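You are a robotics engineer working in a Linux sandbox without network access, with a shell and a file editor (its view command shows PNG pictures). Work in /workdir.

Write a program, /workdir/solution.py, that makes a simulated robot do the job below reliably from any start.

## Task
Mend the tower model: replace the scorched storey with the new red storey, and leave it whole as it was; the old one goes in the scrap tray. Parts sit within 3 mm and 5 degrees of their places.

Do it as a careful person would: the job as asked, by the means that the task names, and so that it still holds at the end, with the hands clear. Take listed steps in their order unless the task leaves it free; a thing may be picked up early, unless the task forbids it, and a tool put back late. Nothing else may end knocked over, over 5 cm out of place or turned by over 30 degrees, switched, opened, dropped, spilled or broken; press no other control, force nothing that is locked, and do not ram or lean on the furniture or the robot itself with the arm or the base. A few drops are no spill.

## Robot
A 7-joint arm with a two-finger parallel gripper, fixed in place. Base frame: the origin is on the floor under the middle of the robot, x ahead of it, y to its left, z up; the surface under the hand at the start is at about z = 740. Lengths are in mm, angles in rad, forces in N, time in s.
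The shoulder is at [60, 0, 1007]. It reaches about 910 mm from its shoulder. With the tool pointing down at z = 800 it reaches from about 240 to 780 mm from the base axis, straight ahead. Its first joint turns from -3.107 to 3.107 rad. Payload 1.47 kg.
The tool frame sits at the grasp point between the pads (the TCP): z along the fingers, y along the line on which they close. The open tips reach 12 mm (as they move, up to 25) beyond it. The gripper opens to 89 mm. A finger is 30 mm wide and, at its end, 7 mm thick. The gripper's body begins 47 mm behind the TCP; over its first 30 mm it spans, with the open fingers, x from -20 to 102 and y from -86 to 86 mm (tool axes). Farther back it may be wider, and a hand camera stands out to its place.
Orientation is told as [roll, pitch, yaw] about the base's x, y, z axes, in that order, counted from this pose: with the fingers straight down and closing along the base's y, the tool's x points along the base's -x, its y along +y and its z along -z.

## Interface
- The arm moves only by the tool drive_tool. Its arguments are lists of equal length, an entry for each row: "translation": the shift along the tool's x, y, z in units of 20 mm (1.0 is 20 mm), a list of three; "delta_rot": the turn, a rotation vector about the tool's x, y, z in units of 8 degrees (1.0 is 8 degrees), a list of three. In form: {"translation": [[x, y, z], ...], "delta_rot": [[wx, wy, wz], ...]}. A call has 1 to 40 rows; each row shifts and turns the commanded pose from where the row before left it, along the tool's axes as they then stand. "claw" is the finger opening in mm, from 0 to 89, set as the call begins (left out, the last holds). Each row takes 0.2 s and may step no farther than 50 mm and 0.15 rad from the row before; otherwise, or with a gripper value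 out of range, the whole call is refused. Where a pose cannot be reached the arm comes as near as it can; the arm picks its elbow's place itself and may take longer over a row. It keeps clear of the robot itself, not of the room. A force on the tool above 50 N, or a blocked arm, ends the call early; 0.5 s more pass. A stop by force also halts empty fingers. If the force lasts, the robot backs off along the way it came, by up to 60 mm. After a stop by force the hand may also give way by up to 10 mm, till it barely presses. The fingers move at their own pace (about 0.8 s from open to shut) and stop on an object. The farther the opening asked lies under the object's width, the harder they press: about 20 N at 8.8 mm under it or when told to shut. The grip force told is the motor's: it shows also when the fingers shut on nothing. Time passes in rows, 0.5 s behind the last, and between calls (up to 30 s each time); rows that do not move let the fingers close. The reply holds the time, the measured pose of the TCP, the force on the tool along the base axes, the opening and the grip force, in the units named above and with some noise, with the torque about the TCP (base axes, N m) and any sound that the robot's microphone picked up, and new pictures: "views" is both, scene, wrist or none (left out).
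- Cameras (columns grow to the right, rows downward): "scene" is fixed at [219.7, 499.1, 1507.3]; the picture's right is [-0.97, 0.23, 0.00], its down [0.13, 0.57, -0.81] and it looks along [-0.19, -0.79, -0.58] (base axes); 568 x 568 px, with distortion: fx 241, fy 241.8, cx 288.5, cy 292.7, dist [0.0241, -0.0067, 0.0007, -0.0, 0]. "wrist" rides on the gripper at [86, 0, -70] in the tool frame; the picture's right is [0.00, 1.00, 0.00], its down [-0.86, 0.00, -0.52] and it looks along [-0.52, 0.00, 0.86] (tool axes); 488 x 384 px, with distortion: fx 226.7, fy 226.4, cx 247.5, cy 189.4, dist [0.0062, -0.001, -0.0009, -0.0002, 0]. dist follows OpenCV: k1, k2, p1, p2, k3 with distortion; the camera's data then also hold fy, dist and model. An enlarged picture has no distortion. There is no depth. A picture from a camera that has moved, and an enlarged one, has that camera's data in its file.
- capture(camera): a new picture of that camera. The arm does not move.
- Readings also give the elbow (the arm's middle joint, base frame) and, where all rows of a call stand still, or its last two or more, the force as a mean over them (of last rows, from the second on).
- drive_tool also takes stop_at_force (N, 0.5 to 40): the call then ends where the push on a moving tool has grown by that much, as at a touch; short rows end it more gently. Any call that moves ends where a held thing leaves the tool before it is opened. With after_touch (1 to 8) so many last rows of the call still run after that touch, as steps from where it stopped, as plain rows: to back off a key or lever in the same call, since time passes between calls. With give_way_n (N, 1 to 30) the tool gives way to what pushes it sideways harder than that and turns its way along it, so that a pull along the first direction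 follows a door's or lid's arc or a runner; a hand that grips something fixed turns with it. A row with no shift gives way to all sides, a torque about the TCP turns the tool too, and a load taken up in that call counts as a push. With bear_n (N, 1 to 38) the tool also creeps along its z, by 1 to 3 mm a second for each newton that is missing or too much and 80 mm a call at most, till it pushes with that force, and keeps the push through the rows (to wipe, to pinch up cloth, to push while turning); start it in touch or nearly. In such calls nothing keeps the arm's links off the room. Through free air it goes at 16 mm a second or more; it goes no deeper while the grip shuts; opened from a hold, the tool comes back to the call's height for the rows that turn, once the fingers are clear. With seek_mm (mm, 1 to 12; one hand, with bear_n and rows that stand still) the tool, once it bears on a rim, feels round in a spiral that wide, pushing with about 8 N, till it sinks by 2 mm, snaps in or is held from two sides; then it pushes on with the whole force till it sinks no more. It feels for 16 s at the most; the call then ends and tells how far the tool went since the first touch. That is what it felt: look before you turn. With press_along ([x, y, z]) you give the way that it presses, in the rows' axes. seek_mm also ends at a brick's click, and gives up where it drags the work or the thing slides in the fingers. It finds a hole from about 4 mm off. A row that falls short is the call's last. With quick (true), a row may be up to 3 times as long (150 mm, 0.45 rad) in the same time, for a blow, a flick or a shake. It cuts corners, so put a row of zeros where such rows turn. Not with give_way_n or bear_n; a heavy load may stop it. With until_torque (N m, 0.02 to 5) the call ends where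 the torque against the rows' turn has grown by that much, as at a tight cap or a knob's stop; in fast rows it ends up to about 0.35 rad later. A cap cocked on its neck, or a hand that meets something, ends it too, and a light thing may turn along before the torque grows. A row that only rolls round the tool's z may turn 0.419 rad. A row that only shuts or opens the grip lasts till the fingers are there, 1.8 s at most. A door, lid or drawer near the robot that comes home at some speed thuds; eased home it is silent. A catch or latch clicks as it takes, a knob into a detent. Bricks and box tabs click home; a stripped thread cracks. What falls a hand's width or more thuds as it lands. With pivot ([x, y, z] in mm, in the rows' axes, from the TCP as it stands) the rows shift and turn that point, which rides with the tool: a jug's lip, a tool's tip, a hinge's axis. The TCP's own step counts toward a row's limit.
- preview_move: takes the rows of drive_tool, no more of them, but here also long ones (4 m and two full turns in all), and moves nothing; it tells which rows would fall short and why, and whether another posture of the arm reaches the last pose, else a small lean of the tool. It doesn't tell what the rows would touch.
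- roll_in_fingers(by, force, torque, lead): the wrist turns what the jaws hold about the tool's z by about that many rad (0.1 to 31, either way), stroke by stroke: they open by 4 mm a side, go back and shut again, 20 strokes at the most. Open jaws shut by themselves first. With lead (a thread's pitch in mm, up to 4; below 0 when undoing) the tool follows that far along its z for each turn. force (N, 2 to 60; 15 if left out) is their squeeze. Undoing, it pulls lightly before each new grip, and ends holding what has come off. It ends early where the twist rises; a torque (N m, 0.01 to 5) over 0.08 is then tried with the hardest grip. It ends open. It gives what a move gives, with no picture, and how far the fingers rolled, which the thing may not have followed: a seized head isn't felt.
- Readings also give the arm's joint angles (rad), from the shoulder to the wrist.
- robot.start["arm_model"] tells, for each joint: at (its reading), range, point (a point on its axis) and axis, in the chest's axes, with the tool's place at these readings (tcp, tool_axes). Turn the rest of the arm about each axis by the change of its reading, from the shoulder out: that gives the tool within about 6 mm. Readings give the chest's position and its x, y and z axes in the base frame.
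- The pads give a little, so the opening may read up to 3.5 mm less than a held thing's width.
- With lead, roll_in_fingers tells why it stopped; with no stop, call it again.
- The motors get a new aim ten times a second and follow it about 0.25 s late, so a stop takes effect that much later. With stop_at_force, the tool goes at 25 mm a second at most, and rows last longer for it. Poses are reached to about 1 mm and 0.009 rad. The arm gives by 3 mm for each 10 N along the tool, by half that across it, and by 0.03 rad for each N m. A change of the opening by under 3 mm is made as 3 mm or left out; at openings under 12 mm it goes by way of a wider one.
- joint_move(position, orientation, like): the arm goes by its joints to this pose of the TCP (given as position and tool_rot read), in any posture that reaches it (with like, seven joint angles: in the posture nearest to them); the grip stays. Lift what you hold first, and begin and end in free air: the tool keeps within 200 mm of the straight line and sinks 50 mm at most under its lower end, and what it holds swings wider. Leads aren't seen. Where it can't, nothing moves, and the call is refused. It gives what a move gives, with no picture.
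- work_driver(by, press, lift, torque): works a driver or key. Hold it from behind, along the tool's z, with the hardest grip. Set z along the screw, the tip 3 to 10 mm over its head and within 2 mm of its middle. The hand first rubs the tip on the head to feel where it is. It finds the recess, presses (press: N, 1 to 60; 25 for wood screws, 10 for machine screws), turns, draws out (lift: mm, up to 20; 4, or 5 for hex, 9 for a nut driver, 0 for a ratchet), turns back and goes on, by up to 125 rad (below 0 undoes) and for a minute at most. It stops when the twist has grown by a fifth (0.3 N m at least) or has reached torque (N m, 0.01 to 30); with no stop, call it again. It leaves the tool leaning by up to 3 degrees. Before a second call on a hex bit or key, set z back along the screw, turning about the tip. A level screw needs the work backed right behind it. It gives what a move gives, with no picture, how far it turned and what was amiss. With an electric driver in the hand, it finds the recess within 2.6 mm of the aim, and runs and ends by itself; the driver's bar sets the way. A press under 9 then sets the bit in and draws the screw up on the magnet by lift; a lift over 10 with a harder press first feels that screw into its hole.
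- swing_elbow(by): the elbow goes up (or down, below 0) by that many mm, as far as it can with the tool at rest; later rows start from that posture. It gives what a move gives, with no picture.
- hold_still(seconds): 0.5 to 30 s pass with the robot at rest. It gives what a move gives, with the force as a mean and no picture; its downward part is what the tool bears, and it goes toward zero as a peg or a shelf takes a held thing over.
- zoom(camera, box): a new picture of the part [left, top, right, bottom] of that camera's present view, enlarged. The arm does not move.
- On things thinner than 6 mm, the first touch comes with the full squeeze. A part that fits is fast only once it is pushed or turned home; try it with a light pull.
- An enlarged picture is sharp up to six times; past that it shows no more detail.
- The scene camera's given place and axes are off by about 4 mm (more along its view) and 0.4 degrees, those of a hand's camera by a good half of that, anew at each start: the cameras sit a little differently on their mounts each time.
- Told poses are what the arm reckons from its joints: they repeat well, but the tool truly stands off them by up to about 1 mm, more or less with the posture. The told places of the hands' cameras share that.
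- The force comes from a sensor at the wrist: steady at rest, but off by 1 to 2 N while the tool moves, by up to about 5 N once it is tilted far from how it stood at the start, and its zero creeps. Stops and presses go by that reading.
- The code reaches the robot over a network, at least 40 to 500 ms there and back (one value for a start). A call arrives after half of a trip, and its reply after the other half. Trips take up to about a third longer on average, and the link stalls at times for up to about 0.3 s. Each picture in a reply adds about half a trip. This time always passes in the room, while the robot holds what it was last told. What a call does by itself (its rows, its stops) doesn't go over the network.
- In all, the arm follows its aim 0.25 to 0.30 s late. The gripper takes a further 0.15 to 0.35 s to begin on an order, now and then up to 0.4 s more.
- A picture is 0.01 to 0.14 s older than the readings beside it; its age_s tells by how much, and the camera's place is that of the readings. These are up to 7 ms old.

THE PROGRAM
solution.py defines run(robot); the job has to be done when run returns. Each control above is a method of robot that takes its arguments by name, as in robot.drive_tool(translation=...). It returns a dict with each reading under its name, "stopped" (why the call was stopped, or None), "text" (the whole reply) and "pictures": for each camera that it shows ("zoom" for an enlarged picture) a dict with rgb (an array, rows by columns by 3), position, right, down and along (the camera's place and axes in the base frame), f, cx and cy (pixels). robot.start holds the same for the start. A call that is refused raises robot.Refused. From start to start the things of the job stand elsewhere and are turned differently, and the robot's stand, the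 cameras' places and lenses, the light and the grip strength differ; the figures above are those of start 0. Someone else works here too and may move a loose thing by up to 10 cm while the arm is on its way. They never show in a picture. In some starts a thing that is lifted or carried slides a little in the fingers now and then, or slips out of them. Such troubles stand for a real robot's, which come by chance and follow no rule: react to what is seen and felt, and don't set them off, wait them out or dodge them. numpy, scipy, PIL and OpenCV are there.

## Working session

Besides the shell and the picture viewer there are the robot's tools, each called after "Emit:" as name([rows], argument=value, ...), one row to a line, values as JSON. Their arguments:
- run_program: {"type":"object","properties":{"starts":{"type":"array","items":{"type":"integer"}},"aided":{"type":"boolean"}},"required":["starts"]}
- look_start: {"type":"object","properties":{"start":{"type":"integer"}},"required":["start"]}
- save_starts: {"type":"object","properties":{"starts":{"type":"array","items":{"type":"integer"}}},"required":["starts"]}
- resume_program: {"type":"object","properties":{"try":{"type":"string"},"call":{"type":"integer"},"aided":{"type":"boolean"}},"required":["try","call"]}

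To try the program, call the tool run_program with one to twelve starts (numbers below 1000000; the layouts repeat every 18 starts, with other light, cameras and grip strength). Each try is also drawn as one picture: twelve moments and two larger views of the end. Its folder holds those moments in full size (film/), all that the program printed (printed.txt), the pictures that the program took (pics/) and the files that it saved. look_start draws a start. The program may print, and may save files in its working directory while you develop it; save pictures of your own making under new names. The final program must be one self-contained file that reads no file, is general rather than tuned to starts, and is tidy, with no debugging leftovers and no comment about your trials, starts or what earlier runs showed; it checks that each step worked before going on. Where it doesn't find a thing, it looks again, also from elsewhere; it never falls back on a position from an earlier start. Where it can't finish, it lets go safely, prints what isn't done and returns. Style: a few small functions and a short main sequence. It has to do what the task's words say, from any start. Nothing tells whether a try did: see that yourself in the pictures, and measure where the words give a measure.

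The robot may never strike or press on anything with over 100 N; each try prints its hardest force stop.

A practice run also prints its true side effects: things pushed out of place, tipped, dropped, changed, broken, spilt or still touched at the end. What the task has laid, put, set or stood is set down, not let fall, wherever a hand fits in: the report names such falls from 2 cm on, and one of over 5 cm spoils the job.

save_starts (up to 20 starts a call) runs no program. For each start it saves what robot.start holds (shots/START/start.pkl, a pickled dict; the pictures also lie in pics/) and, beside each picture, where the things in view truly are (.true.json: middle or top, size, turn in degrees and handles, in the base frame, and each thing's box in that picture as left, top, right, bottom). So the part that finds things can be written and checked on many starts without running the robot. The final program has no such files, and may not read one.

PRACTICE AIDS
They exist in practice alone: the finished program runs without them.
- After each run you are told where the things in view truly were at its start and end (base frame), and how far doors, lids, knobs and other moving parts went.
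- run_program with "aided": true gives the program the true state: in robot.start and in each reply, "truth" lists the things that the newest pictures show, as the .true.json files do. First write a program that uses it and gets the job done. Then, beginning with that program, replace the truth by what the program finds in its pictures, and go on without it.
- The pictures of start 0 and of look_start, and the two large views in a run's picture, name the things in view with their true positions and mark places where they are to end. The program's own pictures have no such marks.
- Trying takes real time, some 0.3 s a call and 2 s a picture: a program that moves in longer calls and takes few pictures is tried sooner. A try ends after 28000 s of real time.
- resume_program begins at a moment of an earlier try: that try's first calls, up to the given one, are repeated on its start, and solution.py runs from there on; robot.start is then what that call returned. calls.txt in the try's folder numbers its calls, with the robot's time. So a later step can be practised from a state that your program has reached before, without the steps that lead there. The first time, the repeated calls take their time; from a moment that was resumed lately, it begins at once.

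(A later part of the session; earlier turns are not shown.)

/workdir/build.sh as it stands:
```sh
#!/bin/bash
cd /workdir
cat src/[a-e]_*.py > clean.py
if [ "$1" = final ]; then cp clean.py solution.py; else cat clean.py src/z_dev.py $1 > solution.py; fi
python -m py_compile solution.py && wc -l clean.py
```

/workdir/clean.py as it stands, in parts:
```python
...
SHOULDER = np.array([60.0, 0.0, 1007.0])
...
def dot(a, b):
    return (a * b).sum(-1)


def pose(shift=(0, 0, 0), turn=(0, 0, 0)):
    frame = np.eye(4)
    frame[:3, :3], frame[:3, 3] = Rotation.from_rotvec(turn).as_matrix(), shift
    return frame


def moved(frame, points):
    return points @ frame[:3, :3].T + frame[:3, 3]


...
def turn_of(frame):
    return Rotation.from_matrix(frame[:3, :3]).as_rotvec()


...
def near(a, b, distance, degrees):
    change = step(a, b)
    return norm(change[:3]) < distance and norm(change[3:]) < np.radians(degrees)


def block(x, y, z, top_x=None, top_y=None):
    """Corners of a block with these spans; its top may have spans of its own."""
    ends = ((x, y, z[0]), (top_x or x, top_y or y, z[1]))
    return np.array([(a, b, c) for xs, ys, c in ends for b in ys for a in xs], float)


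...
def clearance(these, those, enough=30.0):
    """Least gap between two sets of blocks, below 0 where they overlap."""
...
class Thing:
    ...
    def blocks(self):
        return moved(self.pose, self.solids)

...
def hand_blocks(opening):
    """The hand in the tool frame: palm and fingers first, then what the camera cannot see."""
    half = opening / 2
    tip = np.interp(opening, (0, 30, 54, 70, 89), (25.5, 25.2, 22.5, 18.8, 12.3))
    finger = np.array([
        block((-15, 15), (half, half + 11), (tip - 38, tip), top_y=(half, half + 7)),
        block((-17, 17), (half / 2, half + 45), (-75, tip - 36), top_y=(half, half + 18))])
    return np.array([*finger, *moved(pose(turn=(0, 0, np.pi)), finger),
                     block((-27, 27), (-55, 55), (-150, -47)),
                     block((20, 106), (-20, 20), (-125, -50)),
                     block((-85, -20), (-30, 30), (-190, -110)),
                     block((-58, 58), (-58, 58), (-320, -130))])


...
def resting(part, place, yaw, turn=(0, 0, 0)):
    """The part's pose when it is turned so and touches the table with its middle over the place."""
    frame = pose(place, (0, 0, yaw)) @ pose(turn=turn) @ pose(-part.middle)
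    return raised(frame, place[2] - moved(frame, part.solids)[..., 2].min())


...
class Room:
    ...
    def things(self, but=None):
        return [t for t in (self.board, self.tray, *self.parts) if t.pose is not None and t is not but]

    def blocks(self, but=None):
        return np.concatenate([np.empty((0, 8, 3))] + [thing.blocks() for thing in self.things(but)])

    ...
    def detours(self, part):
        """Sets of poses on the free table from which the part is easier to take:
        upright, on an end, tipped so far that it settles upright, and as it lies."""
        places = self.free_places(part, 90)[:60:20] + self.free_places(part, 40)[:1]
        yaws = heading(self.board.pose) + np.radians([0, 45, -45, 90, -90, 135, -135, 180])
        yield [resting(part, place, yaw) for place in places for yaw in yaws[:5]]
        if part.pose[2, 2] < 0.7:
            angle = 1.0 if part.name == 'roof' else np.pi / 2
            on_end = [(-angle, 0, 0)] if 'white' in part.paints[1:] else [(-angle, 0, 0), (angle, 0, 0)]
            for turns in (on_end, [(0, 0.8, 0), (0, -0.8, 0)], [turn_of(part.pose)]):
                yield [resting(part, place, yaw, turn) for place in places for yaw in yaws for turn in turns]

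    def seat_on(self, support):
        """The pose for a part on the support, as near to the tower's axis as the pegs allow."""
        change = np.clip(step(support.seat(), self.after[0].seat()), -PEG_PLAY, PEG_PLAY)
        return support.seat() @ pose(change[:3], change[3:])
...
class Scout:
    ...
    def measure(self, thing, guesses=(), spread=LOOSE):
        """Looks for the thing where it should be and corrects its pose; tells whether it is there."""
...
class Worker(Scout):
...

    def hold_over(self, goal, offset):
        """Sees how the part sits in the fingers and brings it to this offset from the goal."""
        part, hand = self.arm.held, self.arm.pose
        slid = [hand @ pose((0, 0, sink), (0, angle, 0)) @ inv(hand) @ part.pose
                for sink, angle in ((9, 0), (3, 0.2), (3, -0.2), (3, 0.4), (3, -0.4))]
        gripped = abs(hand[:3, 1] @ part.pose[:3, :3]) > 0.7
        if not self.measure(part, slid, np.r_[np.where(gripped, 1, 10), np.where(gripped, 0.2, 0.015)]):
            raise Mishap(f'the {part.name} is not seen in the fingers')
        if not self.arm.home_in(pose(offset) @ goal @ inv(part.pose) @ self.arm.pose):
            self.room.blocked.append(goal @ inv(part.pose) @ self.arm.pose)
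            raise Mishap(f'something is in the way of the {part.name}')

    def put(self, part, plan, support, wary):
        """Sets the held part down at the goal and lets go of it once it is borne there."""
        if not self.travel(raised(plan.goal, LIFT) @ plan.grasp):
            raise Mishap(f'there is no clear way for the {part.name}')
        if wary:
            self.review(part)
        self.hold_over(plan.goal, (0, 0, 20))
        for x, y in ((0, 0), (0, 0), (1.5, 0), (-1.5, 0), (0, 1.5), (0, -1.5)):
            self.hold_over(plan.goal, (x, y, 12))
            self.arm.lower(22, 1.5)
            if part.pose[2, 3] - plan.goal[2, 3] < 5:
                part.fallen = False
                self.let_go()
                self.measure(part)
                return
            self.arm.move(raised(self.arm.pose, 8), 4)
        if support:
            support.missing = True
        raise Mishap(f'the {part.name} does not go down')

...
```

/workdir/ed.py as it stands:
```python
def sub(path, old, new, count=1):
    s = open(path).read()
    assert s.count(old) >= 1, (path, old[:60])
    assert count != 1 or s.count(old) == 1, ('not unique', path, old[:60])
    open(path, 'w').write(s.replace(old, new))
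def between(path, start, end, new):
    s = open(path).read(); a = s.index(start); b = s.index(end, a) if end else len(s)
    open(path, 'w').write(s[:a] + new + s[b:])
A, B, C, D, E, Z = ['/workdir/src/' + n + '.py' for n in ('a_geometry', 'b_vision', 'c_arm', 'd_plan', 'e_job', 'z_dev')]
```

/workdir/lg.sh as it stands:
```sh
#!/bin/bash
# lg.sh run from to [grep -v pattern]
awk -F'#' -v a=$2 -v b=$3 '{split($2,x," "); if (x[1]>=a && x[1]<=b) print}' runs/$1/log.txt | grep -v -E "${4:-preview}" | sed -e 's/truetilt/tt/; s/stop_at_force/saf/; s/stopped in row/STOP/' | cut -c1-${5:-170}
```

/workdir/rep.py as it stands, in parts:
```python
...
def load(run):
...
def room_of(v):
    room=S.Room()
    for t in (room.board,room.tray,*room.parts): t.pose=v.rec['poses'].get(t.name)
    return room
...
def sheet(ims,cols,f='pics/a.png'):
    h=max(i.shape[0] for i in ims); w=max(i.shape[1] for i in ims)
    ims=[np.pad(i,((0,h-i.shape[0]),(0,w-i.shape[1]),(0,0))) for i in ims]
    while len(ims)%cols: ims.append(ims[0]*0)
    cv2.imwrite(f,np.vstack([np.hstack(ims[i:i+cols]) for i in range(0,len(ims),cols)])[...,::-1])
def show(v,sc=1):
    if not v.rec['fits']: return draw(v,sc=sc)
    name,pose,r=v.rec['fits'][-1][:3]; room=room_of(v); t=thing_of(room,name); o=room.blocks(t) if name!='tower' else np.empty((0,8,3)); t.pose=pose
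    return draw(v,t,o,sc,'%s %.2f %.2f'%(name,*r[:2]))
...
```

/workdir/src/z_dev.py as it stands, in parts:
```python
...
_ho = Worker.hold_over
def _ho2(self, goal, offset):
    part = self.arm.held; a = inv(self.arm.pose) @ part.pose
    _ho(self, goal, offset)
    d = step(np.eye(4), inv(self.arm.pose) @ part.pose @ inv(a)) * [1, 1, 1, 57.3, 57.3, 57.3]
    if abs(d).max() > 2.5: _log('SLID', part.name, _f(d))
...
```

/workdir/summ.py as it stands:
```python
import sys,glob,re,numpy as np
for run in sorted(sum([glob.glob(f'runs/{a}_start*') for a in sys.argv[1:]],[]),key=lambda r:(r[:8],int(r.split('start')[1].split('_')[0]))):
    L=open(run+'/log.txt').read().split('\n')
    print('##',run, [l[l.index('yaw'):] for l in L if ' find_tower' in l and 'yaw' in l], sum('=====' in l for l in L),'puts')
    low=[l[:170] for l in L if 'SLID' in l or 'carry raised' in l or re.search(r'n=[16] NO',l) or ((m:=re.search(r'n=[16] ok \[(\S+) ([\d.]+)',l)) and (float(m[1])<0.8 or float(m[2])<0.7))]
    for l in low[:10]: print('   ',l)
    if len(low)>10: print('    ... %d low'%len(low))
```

View /workdir/pics/a.png

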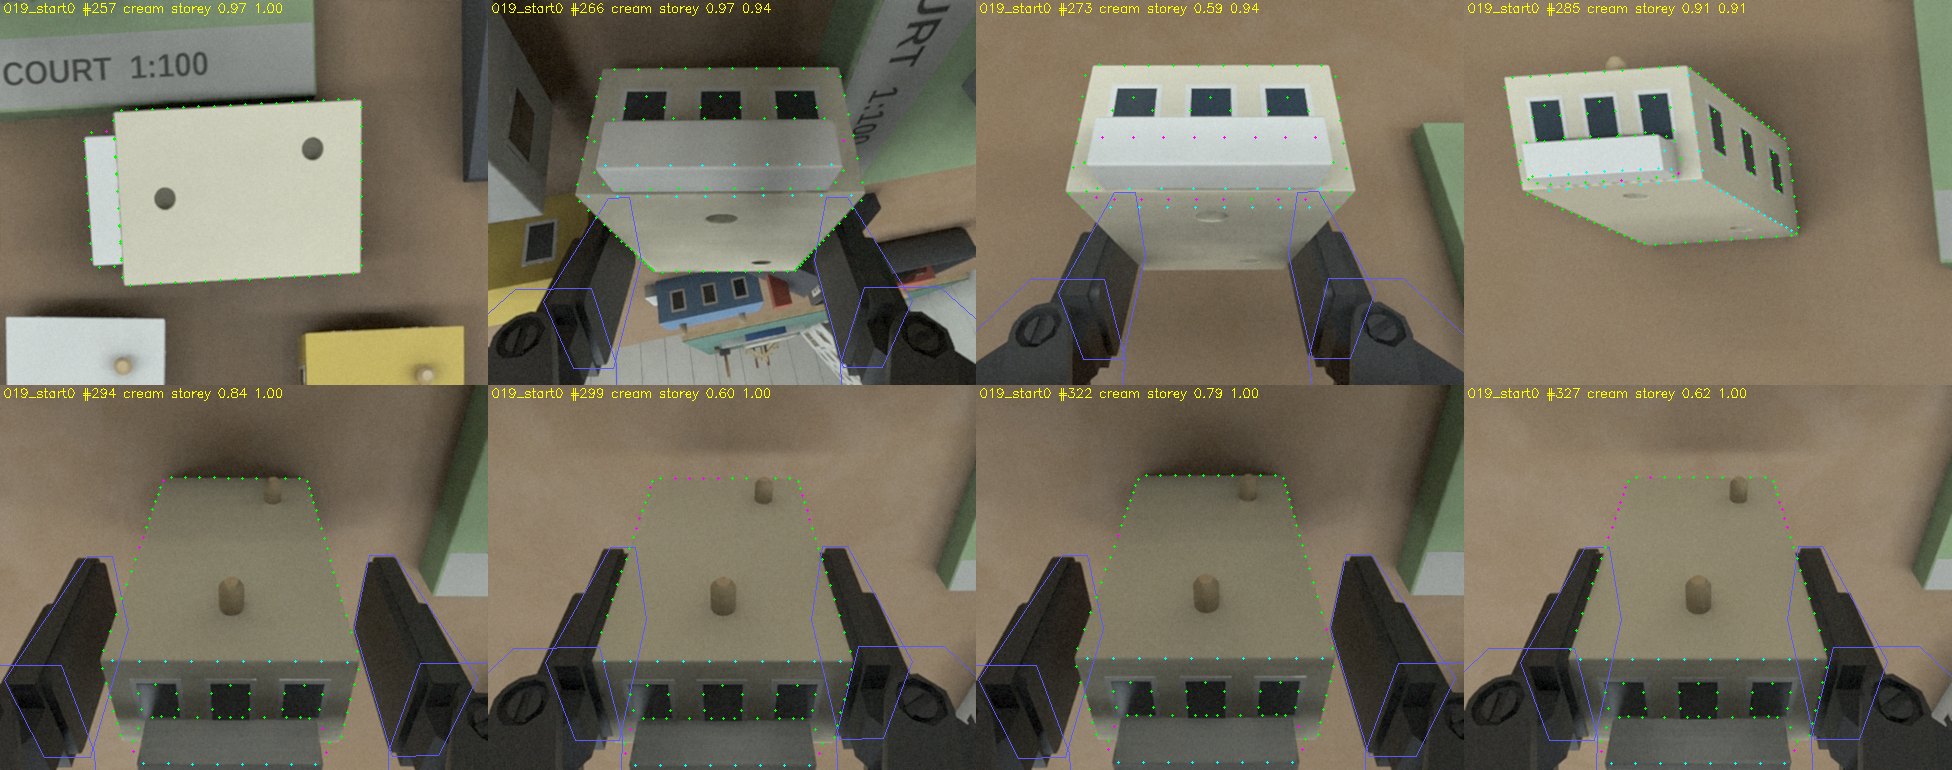

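```bash
cd /workdir && cp -r src src_v3 && python - <<'EOF'
from ed import *
sub(D,'''            for turns in (on_end, [(0, 0.8, 0), (0, -0.8, 0)], [turn_of(part.pose)]):
                yield [resting(part, place, yaw, turn) for place in places for yaw in yaws for turn in turns]
''','''            for turns in (on_end, [(0, 0.8, 0), (0, -0.8, 0)], [turn_of(part.pose)]):
                poses = [resting(part, place, yaw, turn) for place in places for yaw in yaws for turn in turns]
                poses = [frame for frame in poses if not near(frame, part.pose, 100, 40)]
                yield [frame for frame in poses if dot(frame[:3, 2], SHOULDER - frame[:3, 3]) > 0]
                yield poses
''')
sub(D,'''        """Sets of poses on the free table from which the part is easier to take:
        upright, on an end, tipped so far that it settles upright, and as it lies."""''',
'''        """Sets of poses on the free table from which the part is easier to take: upright, on an end,
        tipped so far that it settles upright, and as it lies; first with its top towards the robot."""''')
sub(E,'''    def hold_over(self, goal, offset):
        """Sees how the part sits in the fingers and brings it to this offset from the goal."""''',
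'''    def hold_over(self, goal, offset, exact):
        """Sees how the part sits in the fingers and brings it to this offset from the goal."""''')
sub(E,'''        if not self.measure(part, slid, np.r_[np.where(gripped, 1, 10), np.where(gripped, 0.2, 0.015)]):
''','''        spread = np.r_[np.where(gripped, 1, 10), np.where(gripped, 0.2, 0.015)]
        if not self.measure(part, slid, spread) and exact:
''')
sub(E,'''        self.hold_over(plan.goal, (0, 0, 20))
''','''        on_pegs = support in self.room.parts
        self.hold_over(plan.goal, (0, 0, 20), on_pegs)
''')
sub(E,'self.hold_over(plan.goal, (x, y, 12))','self.hold_over(plan.goal, (x, y, 12), on_pegs)')
sub(Z,'def _ho2(self, goal, offset):','def _ho2(self, goal, offset, exact):')
sub(Z,'_ho(self, goal, offset)','_ho(self, goal, offset, exact)')
EOF
./build.sh t_drop.py; cat runs/019_start0/calls.txt | sed -n '248,256p' | cut -c1-150
```

```text
1136 clean.py
248 311.8 s drive_tool
249 313.3 s drive_tool
250 315.5 s hold_still
251 318.2 s drive_tool
252 318.4 s preview_move
253 320.1 s drive_tool
254 323.6 s joint_move
255 325.9 s joint_move
256 326.1 s zoom
```

Emit:
run_program(starts=[0,3,8,16,13,7], aided=true)

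```text
start 0: the program ran to its end; ended at 537 s after 421 calls; force stops 0; side effects: none; picture: runs/020_start0/film.png
truly, at the start (base frame, mm): grey storey middle [534.0, -463.0, 775.0], turned -135.0 degrees; red storey middle [607.0, -264.0, 759.0], turned -27.0 degrees; cream storey middle [530.0, -460.0, 837.0], turned -135.0 degrees; yellow storey middle [534.0, -463.0, 868.0], turned -135.0 degrees; blue storey middle [530.0, -460.0, 899.0], turned -135.0 degrees; white storey middle [534.0, -463.0, 930.0], turned -135.0 degrees; model roof middle [534.0, -463.0, 964.0], turned -135.0 degrees; scorched storey middle [534.0, -463.0, 806.0], turned -135.0 degrees; scrap tray top [339.0, -735.0, 744.0], turned -135.0 degrees
truly, at the end (base frame, mm): grey storey middle [533.0, -463.0, 775.0], turned -135.0 degrees; red storey middle [533.0, -463.0, 806.0], turned -135.0 degrees; cream storey middle [529.0, -460.0, 837.0], turned -135.0 degrees; yellow storey middle [533.0, -464.0, 868.0], turned -135.0 degrees; blue storey middle [529.0, -460.0, 899.0], turned -135.0 degrees; white storey middle [533.0, -464.0, 930.0], turned -135.0 degrees; model roof middle [534.0, -464.0, 964.0], turned -135.0 degrees; scorched storey middle [339.0, -735.0, 763.0], turned -135.0 degrees; scrap tray top [339.0, -735.0, 744.0], turned -135.0 degrees; tower baseboard middle [534.0, -463.0, 752.0], turned -135.0 degrees
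the blue storey was dropped; trying again
the roof is not where it was seen; trying again
the cream storey was dropped; trying again
The tower is mended.
t=537 calls=421 cpu=20

start 3: the program ran to its end; ended at 446 s after 388 calls; force stops 0; side effects: none; picture: runs/020_start3/film.png
truly, at the start (base frame, mm): grey storey middle [499.0, -357.0, 775.0], turned -135.0 degrees; red storey middle [590.0, -203.0, 759.0], turned -172.0 degrees; cream storey middle [495.0, -354.0, 837.0], turned -135.0 degrees; yellow storey middle [499.0, -357.0, 868.0], turned -135.0 degrees; blue storey middle [495.0, -354.0, 899.0], turned -135.0 degrees; white storey middle [499.0, -357.0, 930.0], turned -135.0 degrees; model roof middle [498.0, -357.0, 964.0], turned -135.0 degrees; scorched storey middle [499.0, -357.0, 806.0], turned -135.0 degrees; scrap tray top [304.0, -629.0, 744.0], turned -135.0 degrees
truly, at the end (base frame, mm): grey storey middle [498.0, -357.0, 775.0], turned -135.0 degrees; red storey middle [498.0, -356.0, 806.0], turned -135.0 degrees; cream storey middle [494.0, -353.0, 837.0], turned -135.0 degrees; yellow storey middle [497.0, -357.0, 868.0], turned -134.0 degrees; blue storey middle [494.0, -353.0, 899.0], turned -135.0 degrees; white storey middle [498.0, -357.0, 930.0], turned -135.0 degrees; model roof middle [498.0, -356.0, 964.0], turned -134.0 degrees; scorched storey middle [302.0, -628.0, 763.0], turned 166.0 degrees; scrap tray top [304.0, -629.0, 744.0], turned -135.0 degrees; tower baseboard middle [499.0, -357.0, 752.0], turned -135.0 degrees
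the cream storey was dropped; trying again
the blue storey is not where it should be; trying again
the roof was dropped; trying again
The tower is mended.
t=446 calls=388 cpu=16

start 8: the program ran to its end; ended at 450 s after 403 calls; force stops 0; side effects: none; picture: runs/020_start8/film.png
truly, at the start (base frame, mm): grey storey middle [499.0, -357.0, 775.0], turned -135.0 degrees; red storey middle [542.0, -128.0, 759.0], turned 54.0 degrees; cream storey middle [495.0, -354.0, 837.0], turned -135.0 degrees; yellow storey middle [499.0, -357.0, 868.0], turned -135.0 degrees; blue storey middle [495.0, -354.0, 899.0], turned -135.0 degrees; white storey middle [499.0, -357.0, 930.0], turned -135.0 degrees; model roof middle [498.0, -357.0, 964.0], turned -135.0 degrees; scorched storey middle [499.0, -357.0, 806.0], turned -135.0 degrees; scrap tray top [304.0, -629.0, 744.0], turned -135.0 degrees
truly, at the end (base frame, mm): grey storey middle [498.0, -357.0, 775.0], turned -135.0 degrees; red storey middle [498.0, -357.0, 806.0], turned -134.0 degrees; cream storey middle [495.0, -354.0, 837.0], turned -135.0 degrees; yellow storey middle [499.0, -358.0, 868.0], turned -135.0 degrees; blue storey middle [495.0, -354.0, 899.0], turned -135.0 degrees; white storey middle [498.0, -357.0, 930.0], turned -135.0 degrees; model roof middle [498.0, -357.0, 964.0], turned -135.0 degrees; scorched storey middle [304.0, -630.0, 763.0], turned -135.0 degrees; scrap tray top [304.0, -629.0, 744.0], turned -135.0 degrees; tower baseboard middle [499.0, -357.0, 752.0], turned -135.0 degrees
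the white storey was dropped; trying again
the yellow storey slipped out of the fingers; trying again
the scorched storey slipped out of the fingers; trying again
the blue storey was dropped; trying again
the roof is not where it should be; trying again
The tower is mended.
t=450 calls=403 cpu=17

start 16: the program ran to its end; ended at 549 s after 403 calls; force stops 0; side effects: none; picture: runs/020_start16/film.png
truly, at the start (base frame, mm): grey storey middle [534.0, -322.0, 775.0], turned -135.0 degrees; red storey middle [669.0, -245.0, 759.0], turned -155.0 degrees; cream storey middle [530.0, -318.0, 837.0], turned -135.0 degrees; yellow storey middle [534.0, -322.0, 868.0], turned -135.0 degrees; blue storey middle [530.0, -318.0, 899.0], turned -135.0 degrees; white storey middle [534.0, -322.0, 930.0], turned -135.0 degrees; model roof middle [534.0, -322.0, 964.0], turned -135.0 degrees; scorched storey middle [534.0, -322.0, 806.0], turned -135.0 degrees; scrap tray top [339.0, -594.0, 744.0], turned -135.0 degrees
truly, at the end (base frame, mm): grey storey middle [533.0, -322.0, 775.0], turned -135.0 degrees; red storey middle [533.0, -323.0, 806.0], turned -135.0 degrees; cream storey middle [530.0, -319.0, 837.0], turned -136.0 degrees; yellow storey middle [534.0, -323.0, 868.0], turned -136.0 degrees; blue storey middle [530.0, -319.0, 899.0], turned -136.0 degrees; white storey middle [533.0, -322.0, 930.0], turned -136.0 degrees; model roof middle [533.0, -322.0, 964.0], turned -135.0 degrees; scorched storey middle [338.0, -594.0, 763.0], turned -135.0 degrees; scrap tray top [339.0, -594.0, 744.0], turned -135.0 degrees; tower baseboard middle [534.0, -322.0, 752.0], turned -135.0 degrees
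the blue storey was dropped; trying again
the blue storey was dropped; trying again
the hand touched something on its way to the blue storey; trying again
the hand touched something on its way to the blue storey; trying again
The tower is mended.
t=549 calls=403 cpu=18

start 13: the program ran to its end; ended at 455 s after 370 calls; force stops 0; side effects: none; picture: runs/020_start13/film.png
truly, at the start (base frame, mm): grey storey middle [499.0, -357.0, 775.0], turned -135.0 degrees; red storey middle [382.0, -181.0, 759.0], turned 32.0 degrees; cream storey middle [495.0, -354.0, 837.0], turned -135.0 degrees; yellow storey middle [499.0, -357.0, 868.0], turned -135.0 degrees; blue storey middle [495.0, -354.0, 899.0], turned -135.0 degrees; white storey middle [499.0, -357.0, 930.0], turned -135.0 degrees; model roof middle [498.0, -357.0, 964.0], turned -135.0 degrees; scorched storey middle [499.0, -357.0, 806.0], turned -135.0 degrees; scrap tray top [304.0, -629.0, 744.0], turned -135.0 degrees
truly, at the end (base frame, mm): grey storey middle [498.0, -357.0, 775.0], turned -135.0 degrees; red storey middle [498.0, -357.0, 806.0], turned -135.0 degrees; cream storey middle [495.0, -354.0, 837.0], turned -135.0 degrees; yellow storey middle [499.0, -357.0, 868.0], turned -135.0 degrees; blue storey middle [495.0, -354.0, 899.0], turned -135.0 degrees; white storey middle [498.0, -357.0, 930.0], turned -135.0 degrees; model roof middle [499.0, -358.0, 964.0], turned -135.0 degrees; scorched storey middle [301.0, -630.0, 763.0], turned -135.0 degrees; scrap tray top [304.0, -629.0, 744.0], turned -135.0 degrees; tower baseboard middle [499.0, -357.0, 752.0], turned -135.0 degrees
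the scorched storey was dropped; trying again
the white storey is not where it should be; trying again
The tower is mended.
t=455 calls=370 cpu=15

start 7: the program ran to its end; ended at 531 s after 384 calls; force stops 0; side effects: none; picture: runs/020_start7/film.png
truly, at the start (base frame, mm): grey storey middle [499.0, -428.0, 775.0], turned -135.0 degrees; red storey middle [600.0, -279.0, 759.0], turned 173.0 degrees; cream storey middle [495.0, -424.0, 837.0], turned -135.0 degrees; yellow storey middle [499.0, -428.0, 868.0], turned -135.0 degrees; blue storey middle [495.0, -424.0, 899.0], turned -135.0 degrees; white storey middle [499.0, -428.0, 930.0], turned -135.0 degrees; model roof middle [498.0, -428.0, 964.0], turned -135.0 degrees; scorched storey middle [499.0, -428.0, 806.0], turned -135.0 degrees; scrap tray top [304.0, -700.0, 744.0], turned -135.0 degrees
truly, at the end (base frame, mm): grey storey middle [498.0, -428.0, 775.0], turned -135.0 degrees; red storey middle [498.0, -429.0, 806.0], turned -135.0 degrees; cream storey middle [494.0, -425.0, 837.0], turned -135.0 degrees; yellow storey middle [498.0, -428.0, 868.0], turned -135.0 degrees; blue storey middle [495.0, -425.0, 899.0], turned -135.0 degrees; white storey middle [498.0, -428.0, 930.0], turned -135.0 degrees; model roof middle [499.0, -428.0, 964.0], turned -135.0 degrees; scorched storey middle [302.0, -699.0, 763.0], turned -135.0 degrees; scrap tray top [304.0, -700.0, 744.0], turned -135.0 degrees; tower baseboard middle [498.0, -428.0, 752.0], turned -135.0 degrees
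the white storey was dropped; trying again
the red storey was dropped; trying again
The tower is mended.
t=530 calls=384 cpu=17
```

```bash
cd /workdir && for s in 3 8 13; do echo "== $s"; grep -B3 -A0 -E "carry raised.*(not where|slipped)" runs/020_start$s/log.txt | grep -v preview | cut -c1-210; done; echo == 16; grep -B4 -A0 -E "carry raised.*(touched)" runs/020_start16/log.txt | cut -c1-250; grep -E "choose blue.*-> \(" runs/020_start16/log.txt | cut -c1-200
```

```text
== 3
 318.4 #274    drive 6 {'claw': 72.5} [447.6, -154.6, 925.7] [0.003, -0.002, 2.349] F [0.0, 0.0, 0.5] op 72.4 j [-0.4 -0.1 0.0 2.3 0.0 1.0 0.4] el 1304  
 319.7 #275    drive 3 {'claw': 72.5} [446.4, -155.2, 826.4] [-0.002, -0.005, 2.368] F [0.0, 0.0, 0.3] op 72.4 j [-0.4 0.1 0.0 2.4 0.0 0.7 0.4] el 1296  
 319.7 #277 best_fit blue storey n=1 ok [1.00 1.00 0.40 0.67] [440.6 -160.8 738.3] yaw -128.0 tilt 0.2 ERR [0.8 0.2 -1.7] -0.0 truetilt 0 (0.0s)
 319.7 #277 carry raised Mishap('the blue storey is not where it should be')
== 8
 110.7 #97 best_fit yellow storey n=1 ok [1.00 1.00 0.60 0.67] [499.5 -358.4 848.8] yaw -134.7 tilt 0.1 ERR [1.5 -1.3 -0.2] 0.3 truetilt 0 (0.0s)
 112.9 #98    drive 1 {'claw': 0.0} [499.4, -358.7, 877.2] [0.0, -0.004, 2.355] F [0.3, -0.2, 0.2] op 54.0 j [-0.6 0.4 -0.1 1.8 0.1 1.0 0.1] el 1254  
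 116.2 #99    drive 11 {'stop_at_force': 10} [499.6, -358.9, 926.5] [0.0, -0.004, 2.355] F [0.1, -0.3, -0.2] op 43.5 j [-0.6 0.4 -0.1 1.7 0.0 1.1 0.1] el 1262 stopped in row 11: the held thing left the tool; th
 116.2 #99 carry raised Mishap('the yellow storey slipped out of the fingers')
--
 174.3 #156    drive 1 {'stop_at_force': 6} [499.3, -357.9, 815.0] [0.004, 0.0, 2.351] F [-0.3, 0.1, 0.3] op 72.0 j [-0.5 0.5 -0.2 1.8 0.1 0.8 0.0] el 1238  
 176.3 #157    drive 1 {'claw': 0.0} [499.3, -357.8, 815.0] [0.003, 0.0, 2.36] F [-0.4, 0.0, 0.2] op 54.0 j [-0.5 0.5 -0.2 1.8 0.1 0.8 0.0] el 1238  
 178.9 #158    drive 11 {'stop_at_force': 10} [498.9, -358.6, 858.3] [0.002, 0.0, 2.356] F [-0.4, -0.5, 0.0] op 3.5 j [-0.5 0.4 -0.2 1.8 0.1 0.9 0.0] el 1250 stopped in row 10: the held thing left the tool; the
 178.9 #158 carry raised Mishap('the scorched storey slipped out of the fingers')
--
 412.4 #370    drive 5 {'claw': 72.5} [341.8, -432.3, 994.6] [-0.002, -0.002, 2.361] F [0.0, -0.2, 0.1] op 72.5 j [-0.5 0.2 -0.5 1.8 0.1 1.2 -0.3] el 1289  
 414.0 #371    drive 5 {'claw': 72.5} [340.9, -433.6, 832.2] [0.007, -0.003, 2.353] F [0.0, -0.5, 0.2] op 72.5 j [-0.5 0.4 -0.5 2.0 0.2 0.8 -0.4] el 1263  
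 414.0 #373 best_fit roof n=1 ok [1.00 0.98 0.50] [341.0 -437.7 739.8] yaw -135.4 tilt 0.1 ERR [1.0 -1.7 -0.2] -0.4 truetilt 0 (0.0s)
 414.0 #373 carry raised Mishap('the roof is not where it should be')
== 13
 377.4 #305    drive 6 {'claw': 72.5} [340.4, -431.9, 957.4] [-0.002, 0.0, 2.361] F [0.1, 0.3, 0.2] op 72.5 j [-0.6 0.2 -0.4 1.9 0.1 1.1 -0.3] el 1287  
 378.9 #306    drive 4 {'claw': 72.5} [339.5, -434.2, 827.6] [-0.002, 0.0, 2.361] F [0.0, 0.2, 0.5] op 72.5 j [-0.6 0.4 -0.4 2.0 0.2 0.8 -0.3] el 1264  
 378.9 #308 best_fit white storey n=1 NO [0.36 0.55 -0.60 -0.17] [335.3 -435.7 743.3] yaw -129.7 tilt 15.3 ERR [11.0 2.9 2.6] 16.3 truetilt 0 (0.0s)
 378.9 #308 carry raised Mishap('the white storey is not where it should be')
== 16
 399.8 #294 best_fit blue storey n=1 ok [0.99 0.99 0.11 0.19 0.73] [629.3 -323.4 756.1] yaw -160.8 tilt 0.2 ERR [-0.3 -0.7 0.1] 0.2 truetilt 0 (0.0s)
 401.9 #295    drive 4 {'stop_at_force': 6} [629.9, -323.1, 828.4] [-0.005, 0.003, -2.801] F [-0.2, -0.2, -0.3] op 88.9 j [-0.3 0.8 -0.4 1.3 0.3 1.1 -1.0] el 1171  
 401.9 #296 best_fit blue storey n=1 ok [1.00 1.00 0.11 0.18 0.52] [629.2 -323.2 756.0] yaw -160.8 tilt 0.2 ERR [-0.4 -0.4 0.0] 0.2 truetilt 0 (0.0s)
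 404.8 #297    drive 9 {'stop_at_force': 6} [630.4, -323.1, 798.2] [-0.004, 0.002, -2.801] F [-0.2, -0.3, 0.3] op 88.9 j [-0.3 0.9 -0.4 1.3 0.3 1.0 -1.0] el 1161 stopped in row 8: the force on the tool changed by as much as was asked; the commanded p
 404.8 #297 carry raised Mishap('the hand touched something on its way to the blue storey')
--
 416.1 #307 best_fit blue storey n=1 ok [0.99 1.00 0.28 0.33 0.75] [629.3 -323.4 756.1] yaw -160.8 tilt 0.2 ERR [-0.3 -0.6 0.1] 0.2 truetilt 0 (0.0s)
 418.2 #308    drive 4 {'stop_at_force': 6} [629.6, -322.8, 841.3] [0.003, 0.0, -2.805] F [-0.5, -0.3, 0.0] op 88.9 j [-0.3 0.8 -0.4 1.3 0.3 1.1 -1.0] el 1177  
 418.2 #309 best_fit blue storey n=1 ok [0.99 0.99 0.12 0.27 0.75] [629.0 -323.4 755.9] yaw -160.8 tilt 0.2 ERR [-0.6 -0.7 -0.1] 0.2 truetilt 0 (0.0s)
 421.5 #310    drive 10 {'stop_at_force': 6} [630.3, -322.5, 797.6] [0.005, -0.004, -2.806] F [-0.7, 0.3, 3.9] op 88.9 j [-0.3 0.9 -0.4 1.3 0.3 1.0 -1.0] el 1162  
 421.5 #310 carry raised Mishap('the hand touched something on its way to the blue storey')
  98.2 #71 choose blue storey 20 goals lee 5 -> ('[0.0 0.0 27.5]', 54.0, '[-0.00 -0.00 -0.19]', '[0.00 0.00 -0.54]', '[-165.0 -105.0 0.0] yaw 0.0 tilt 0.1') (0.4s)
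 221.2 #159 choose blue storey 20 goals lee 5 -> ('[0.0 0.0 27.5]', 54.0, '[0.00 0.00 1.20]', '[0.00 0.00 -0.57]', '[-195.0 -90.0 0.0] yaw 0.0 tilt 0.1') (0.5s)
 358.4 #264 choose blue storey 1 goals lee 5 -> ('[0.0 0.0 27.5]', 54.0, '[0.00 -0.00 -0.57]', '[0.00 0.00 -0.18]', '[0.7 -0.6 140.7] yaw 0.2 tilt 0.1') (0.1s)
 387.9 #287 choose blue storey 1 goals lee 5 -> ('[-0.0 0.0 27.5]', 80.0, '[0.00 0.00 0.86]', '[-0.00 0.00 1.39]', '[0.6 -0.5 140.9] yaw 0.3 tilt 0.1') (0.2s)
 407.7 #299 choose blue storey 1 goals lee 5 -> ('[-0.0 0.0 39.5]', 80.0, '[-0.00 0.00 0.85]', '[-0.00 0.00 1.36]', '[1.7 -0.3 140.9] yaw -1.2 tilt 0.1') (0.2s)
 436.0 #318 choose blue storey 1 goals lee 5 -> ('[-12.0 0.0 27.5]', 80.0, '[-0.00 0.00 0.84]', '[-0.00 0.00 1.35]', '[2.0 -0.2 140.7] yaw -1.0 tilt 0.1') (0.2s)
```

```bash
cd /workdir && cat > /tmp/t.py <<'EOF'
import sys; sys.path.insert(0,'/workdir')
from rep import *
from scipy.spatial.transform import Rotation as R
V={v.n:v for v in load('runs/020_start16')}
room=room_of(V[296])
for pos,rot in (([630.4,-323.1,798.2],[-0.004,0.002,-2.801]),([630.3,-322.5,797.6],[0.005,-0.004,-2.806])):
    hand=S.pose(pos,(R.from_euler('xyz',rot)*R.from_euler('y',np.pi)).as_rotvec())
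    for t in room.things():
        c=[S.clearance(S.moved(hand,b)[None],t.blocks(),60) for b in S.hand_blocks(89)]
        if min(c)<30:
            print(t.name,np.round(c,1)); print(np.round(S.moved(np.linalg.inv(hand),t.blocks()[0])[4:]))
sheet([show(V[n]) for n in (294,296,307,309)],4)
EOF
python /tmp/t.py; sed -n '/#318 choose/,/=====/p' runs/020_start16/log.txt | grep -v preview | cut -c1-200 | head -14
```

```text
red storey [60.  42.  46.7 35.1 26.9 60.  60.  60. ]
[[ -84.  -81.  -19.]
 [-133.  -57.  -20.]
 [ -50.   -8.  -20.]
 [ -98.   15.  -20.]]
cream storey [60.  41.9 45.7 34.1 21.5 60.  50.6 60. ]
[[ -83.  -81.  -51.]
 [-132.  -58.  -51.]
 [ -49.   -9.  -51.]
 [ -97.   15.  -51.]]
yellow storey [60.  41.4 48.  36.6 23.4 60.  19.8 39.8]
[[ -83.  -80.  -82.]
 [-133.  -58.  -82.]
 [ -50.   -7.  -82.]
 [-100.   15.  -82.]]
blue storey [ 4.5 26.8  4.3 27.  49.9 53.1 60.  60. ]
[[ 26. -40.  12.]
 [-28. -40.  11.]
 [ 26.  40.  11.]
 [-28.  40.  11.]]
baseboard [30.  60.  29.7 60.  60.  60.  60.  60. ]
[[ -37. -116.   42.]
 [-190.  -42.   43.]
 [  19.   -1.   42.]
 [-134.   73.   43.]]
red storey [60.  41.  47.3 36.3 26.7 60.  60.  60. ]
[[ -85.  -79.  -20.]
 [-133.  -56.  -20.]
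 [ -50.   -7.  -20.]
 [ -98.   16.  -20.]]
cream storey [60.  40.8 46.3 35.3 21.8 60.  50.5 60. ]
[[ -84.  -79.  -52.]
 [-133.  -56.  -51.]
 [ -49.   -8.  -52.]
 [ -97.   16.  -51.]]
yellow storey [60.  41.3 48.8 37.8 24.  60.  19.7 39.7]
[[ -84.  -79.  -83.]
 [-133.  -56.  -82.]
 [ -51.   -6.  -82.]
 [-100.   17.  -82.]]
blue storey [ 4.  26.4  5.  26.9 49.4 52.4 60.  60. ]
[[ 26. -40.  10.]
 [-28. -40.  10.]
 [ 26.  40.  11.]
 [-28.  40.  11.]]
 436.0 #318 choose blue storey 1 goals lee 5 -> ('[-12.0 0.0 27.5]', 80.0, '[-0.00 0.00 0.84]', '[-0.00 0.00 1.35]', '[2.0 -0.2 140.7] yaw -1.0 tilt 0.1') (0.2s)
 436.0 #319 route ['[542 -315 927]'] (0.0s)
 441.1 #320    drive 17 {'claw': 89.0} [541.4, -315.3, 928.1] [-0.002, -0.002, -2.37] F [0.0, -0.6, 0.3] op 88.9 j [-0.6 0.4 -0.0 1.6 0.0 1.1 -1.4] el 1259  
 441.1 #321 best_fit yellow storey n=1 ok [1.00 1.00 0.26 0.64] [533.1 -323.8 849.1] yaw -136.2 tilt 0.4 ERR [0.2 -0.7 0.1] -0.2 truetilt 0 (0.0s)
 441.1 #322 route ['[641 -319 928]', '[641 -319 843]'] (0.0s)
 443.5 #323    drive 4 {'claw': 89.0} [639.5, -320.5, 927.4] [0.002, -0.005, -2.813] F [-0.6, -0.5, 0.1] op 88.9 j [-0.5 0.7 -0.1 1.1 0.0 1.3 -0.9] el 1188  
 445.1 #324    drive 3 {'claw': 89.0} [640.6, -318.6, 842.6] [-0.002, -0.007, -2.801] F [0.2, -0.4, -0.4] op 88.9 j [-0.5 0.8 -0.1 1.2 0.0 1.1 -0.9] el 1173  
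 445.1 #325 best_fit blue storey n=1 ok [0.99 0.99 0.33 0.44 0.50] [629.2 -323.4 756.0] yaw -160.8 tilt 0.2 ERR [-0.4 -0.7 0.0] 0.2 truetilt 0 (0.0s)
 447.0 #326    drive 3 {'stop_at_force': 6} [640.8, -318.7, 828.3] [-0.002, -0.007, -2.801] F [-0.3, -0.9, -0.2] op 88.9 j [-0.5 0.8 -0.1 1.2 0.0 1.1 -0.9] el 1169  
 447.0 #327 best_fit blue storey n=1 ok [1.00 1.00 0.12 0.31 0.50] [629.2 -323.6 755.9] yaw -160.8 tilt 0.2 ERR [-0.4 -0.8 -0.1] 0.2 truetilt 0 (0.0s)
 450.1 #328    drive 9 {'stop_at_force': 6} [640.8, -319.1, 783.9] [-0.002, -0.005, -2.801] F [-0.4, -0.5, -0.2] op 88.9 j [-0.5 0.9 -0.1 1.3 0.1 1.0 -0.9] el 1153  
 450.1 #329 best_fit blue storey n=1 ok [1.00 1.00 0.11 0.14 0.50] [629.0 -323.0 755.9] yaw -160.8 tilt 0.3 ERR [-0.6 -0.3 -0.1] 0.2 truetilt 0 (0.0s)
 452.8 #330    drive 1 {'claw': 0.0} [641.2, -319.4, 784.8] [0.0, -0.005, -2.801] F [-0.4, -0.3, 2.3] op 80.0 j [-0.5 0.9 -0.1 1.3 0.1 1.0 -0.9] el 1154  
 455.8 #331    drive 11 {'stop_at_force': 10} [641.2, -319.1, 833.6] [0.0, -0.005, -2.801] F [-0.3, -0.2, -1.3] op 80.0 j [-0.5 0.8 -0.1 1.2 0.0 1.1 -0.9] el 1171  
```

View /workdir/pics/a.png

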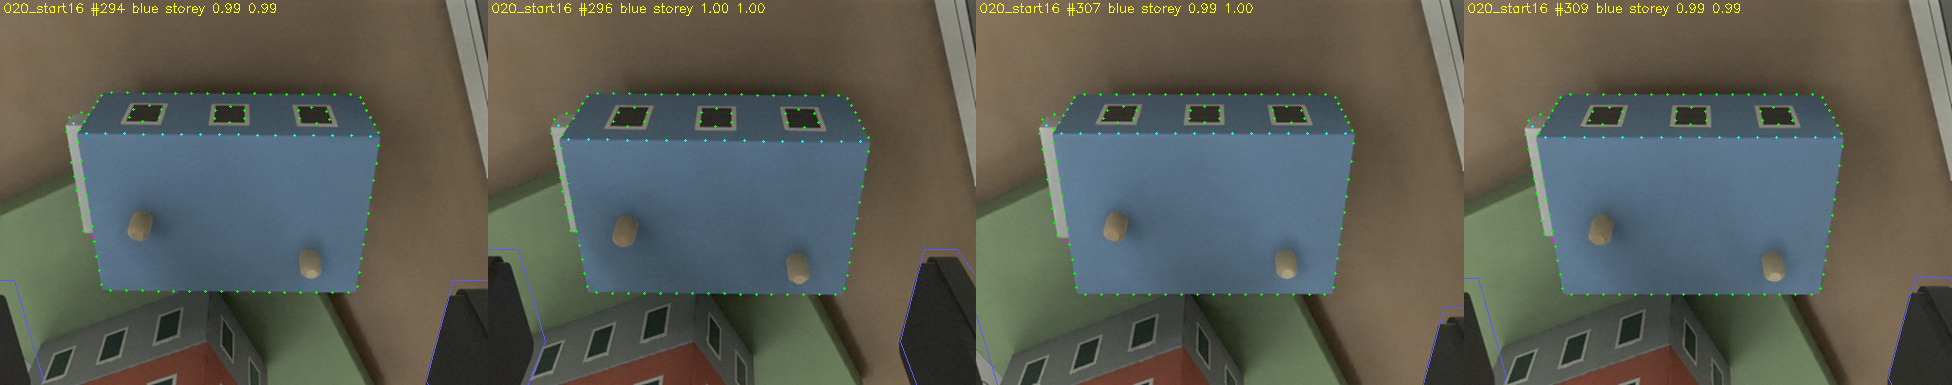

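```bash
cd /workdir && python - <<'EOF'
from ed import *
sub(A,'block((-58, 58), (-58, 58), (-320, -130))','block((-60, 60), (-58, 58), (-320, -78))')
EOF
./build.sh; awk 'length>118 {print FILENAME": "FNR": "length}' clean.py; python -m pyflakes clean.py 2>&1 | head; python summ.py 020 | cut -c1-190 | head -70
```

```text
1136 clean.py
clean.py: 181: 121
clean.py: 366: 122
clean.py: 568: 119
clean.py: 633: 121
clean.py: 701: 120
clean.py: 824: 121
clean.py: 826: 119
python3.13: No module named pyflakes
## runs/020_start0 ['yaw -135.0 tilt 0.1 ERR [-0.3 -1.4 -1.0] 0.0 truetilt 0 corr [1.2757 -1.7166 0.4444 -0.0056 0.0013 0.0016] (1.4s)'] 13 puts
     112.9 #86 carry raised Mishap('the blue storey was dropped')
     217.6 #172 best_fit roof n=1 NO [0.10 0.00 0.00] [375.4 -538.5 738.5] yaw -135.3 tilt 1.3 ERR [74.1 39.1 -1.5] -4.3 truetilt 0 (0.0s)
     217.6 #172 carry raised Mishap('the roof is not where it was seen')
     221.1 #179 best_fit roof n=1 NO [0.15 0.00 0.00] [375.4 -537.0 738.6] yaw -135.1 tilt 1.7 ERR [74.5 40.4 -1.4] -4.1 truetilt 0 (0.0s)
     316.7 #251 carry raised Mishap('the cream storey was dropped')
## runs/020_start3 ['yaw -135.0 tilt 0.0 ERR [1.0 -0.4 -2.2] 0.0 truetilt 0 corr [-2.6530 -0.9344 -1.2710 0.0012 0.0021 0.0007] (1.7s)'] 12 puts
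     161.7 #137 carry raised Mishap('the cream storey was dropped')
     319.7 #277 carry raised Mishap('the blue storey is not where it should be')
     408.2 #355 carry raised Mishap('the roof was dropped')
## runs/020_start7 ['yaw -135.1 tilt 0.2 ERR [-0.2 -1.9 -0.7] -0.1 truetilt 0 corr [0.2484 -0.7993 2.1074 -0.0025 0.0028 -0.0055] (1.7s)'] 12 puts
      90.2 #61 carry raised Mishap('the white storey was dropped')
     297.3 #212 carry raised Mishap('the red storey was dropped')
## runs/020_start8 ['yaw -135.0 tilt 0.1 ERR [1.3 -1.4 -0.7] 0.0 truetilt 0 corr [-1.2911 0.2592 1.9513 -0.0015 0.0001 0.0000] (1.6s)'] 12 puts
      75.3 #63 carry raised Mishap('the white storey was dropped')
     116.2 #99 carry raised Mishap('the yellow storey slipped out of the fingers')
     159.2 #140 SLID cream storey [-0.9 -0.2 3.9 -0.2 0.9 -0.2]
     178.9 #158 carry raised Mishap('the scorched storey slipped out of the fingers')
     339.9 #302 carry raised Mishap('the blue storey was dropped')
     414.0 #373 carry raised Mishap('the roof is not where it should be')
## runs/020_start13 ['yaw -135.0 tilt 0.0 ERR [0.8 -0.6 -1.5] -0.0 truetilt 0 corr [0.8138 -0.5198 -1.9055 -0.0005 0.0024 0.0001] (1.7s)'] 12 puts
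     202.0 #161 carry raised Mishap('the scorched storey was dropped')
     378.9 #308 best_fit white storey n=1 NO [0.36 0.55 -0.60 -0.17] [335.3 -435.7 743.3] yaw -129.7 tilt 15.3 ERR [11.0 2.9 2.6] 16.3 truetilt 0 (0.0s)
     378.9 #308 carry raised Mishap('the white storey is not where it should be')
## runs/020_start16 ['yaw -135.0 tilt 0.1 ERR [0.8 -0.5 -0.7] 0.0 truetilt 0 corr [2.4617 0.0143 -0.3059 0.0008 0.0022 0.0005] (1.6s)'] 12 puts
     122.8 #87 carry raised Mishap('the blue storey was dropped')
     384.9 #283 carry raised Mishap('the blue storey was dropped')
     404.8 #297 carry raised Mishap('the hand touched something on its way to the blue storey')
     421.5 #310 carry raised Mishap('the hand touched something on its way to the blue storey')
```

```bash
cd /workdir && cat > /tmp/t.py <<'EOF'
import pickle,sys
d=pickle.load(open(sys.argv[1]+'/views.pkl','rb')); last={}
for v in d['views']:
    for k,t in v['truth'].items():
        if 'centre' in t:
            c=t['centre']
            if k in sys.argv[2:] and (k not in last or max(abs(a-b) for a,b in zip(c,last[k]))>1.1): print(v['n'],k,c,t.get('yaw'),t.get('tilt')); last[k]=c
EOF
python /tmp/t.py runs/020_start0 'model roof' | head -20; ./lg.sh 020_start0 163 173 preview 200
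```

```text
1 model roof [534.0, -463.0, 964.0] -135.0 0
36 model roof [376.0, -538.0, 812.0] -135.0 1
40 model roof [376.0, -538.0, 782.0] -135.0 1
45 model roof [376.0, -538.0, 762.0] -135.0 0
92 model roof [376.0, -540.0, 762.0] -135.0 0
171 model roof [301.0, -578.0, 762.0] -131.0 0
409 model roof [534.0, -465.0, 1014.0] -135.0 0
414 model roof [532.0, -464.0, 985.0] -135.0 1
419 model roof [534.0, -464.0, 964.0] -135.0 0
 207.2 #163    drive 1 {'saf': 6} [334.0, -730.7, 790.8] [-0.002, 0.347, 2.358] F [0.0, 0.2, -0.3] op 54.1 j [-1.3 1.2 0.0 0.8 0.2 0.8 -0.6] el 1076  
 210.5 #164    drive 15 {'saf': 5} [334.8, -731.2, 779.0] [0.003, 0.354, 2.36] F [-0.2, 0.2, 1.1] op 54.1 j [-1.3 1.2 0.0 0.9 0.2 0.8 -0.6] el 1071 STOP 13: the force on the tool changed by as much as
 210.5 #164 release scorched storey [330.5 54.6 5.0] yaw 0.3 tilt 0.2
 211.8 #165    drive 1 {'claw': 65.1} [334.6, -730.3, 778.9] [-0.005, 0.349, 2.358] F [-0.3, 0.5, 0.3] op 65.3 j [-1.3 1.2 0.0 0.8 0.2 0.8 -0.6] el 1070  
 213.7 #166    drive 5 {} [320.4, -716.0, 835.6] [0.0, 0.343, 2.36] F [-0.2, 0.3, 0.4] op 65.3 j [-1.3 1.0 0.0 1.0 0.2 0.8 -0.6] el 1126  
 213.7 #167 best_fit scorched storey n=1 ok [1.00 1.00 0.61] [338.4 -735.7 744.2] yaw -134.9 tilt 0.5 ERR [-0.5 -0.9 0.2] 0.1 tt 0 (0.0s)
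 213.7 #167 put =========== scorched storey [330.0 53.6 5.4] yaw 0.1 tilt 0.6 off [-0.4 0.2 0.2 -0.5 0.1 0.1] (0.2s)
 213.7 #167 carry  (0.6s)
 213.7 #168 choose blue storey 20 goals lee 5 -> ('[0.0 0.0 35.5]', 80.0, '[0.03 0.01 -0.43]', '[0.00 -0.00 -1.13]', '[270.0 -105.0 0.0] yaw 0.0 tilt 0.1') (0.5s)
 213.7 #169 route ['[370 -454 836]'] (0.0s)
 217.6 #170    drive 9 {'claw': 89.0} [368.9, -454.2, 836.0] [-0.005, -0.024, 1.735] F [-0.3, 0.2, 0.1] op 88.9 j [-0.8 0.4 -0.2 1.9 0.1 0.9 0.4] el 1251  
 217.6 #171 GONE? roof
 217.6 #172 best_fit roof n=1 NO [0.10 0.00 0.00] [375.4 -538.5 738.5] yaw -135.3 tilt 1.3 ERR [74.1 39.1 -1.5] -4.3 tt 0 (0.0s)
 217.6 #172 carry raised Mishap('the roof is not where it was seen')
 221.1 #173    drive 11 {'saf': 15} [368.9, -455.6, 885.2] [-0.005, -0.024, 1.735] F [-0.2, 0.4, 0.1] op 88.9 j [-0.8 0.4 -0.2 1.8 0.1 1.0 0.4] el 1262  
```

```bash
cd /workdir && awk 'length>116 {print FILENAME":"FNR": "$0}' src/[a-e]*.py
```

```text
src/a_geometry.py:181:             + [(box((x, y, 17), (8.4, 0.2, height)), paint) for y, row in ((-40, on_front), (40, on_back)) for x in row])
src/b_vision.py:142:     return Scan(points, across, outline, offsets, peak * here ** 2 / (here ** 2 + 0.01), like[:, :-6], like[:, 6:], grain)
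src/c_arm.py:57:         self.opening, self.joints, self.force = reply['opening'], reply['joint angles'], np.array(reply['wrist_force'])
src/c_arm.py:122:                 self.read(self.robot.joint_move(position=hand[:3, 3].tolist(), orientation=turn.as_euler('xyz').tolist(),
src/d_plan.py:59:             crossings = [min(distance_to_line(o, tower, place), distance_to_line(place, tower, o)) < 75 for o in others]
src/d_plan.py:174:         return (all(clearance(moved(backed(hand, back), blocks), obstacles, 3) >= 3 for back in (0, HOVER / 2, HOVER))
src/d_plan.py:182:                 if clearance(moved(plan.grasp, hand_blocks(way.width + 4)), part.solids) > 1.5 and fits(plan, part.pose)]
src/d_plan.py:184:     options = sorted((effort(part.pose @ way.grasp) + effort(goal @ way.grasp) + 0.01 * rank + 0.3 * (way.width != 54),
src/e_job.py:206:             for poses, leeway in ((p, w) for p in itertools.chain([goals], self.room.detours(part)) for w in (5, 2)):
```

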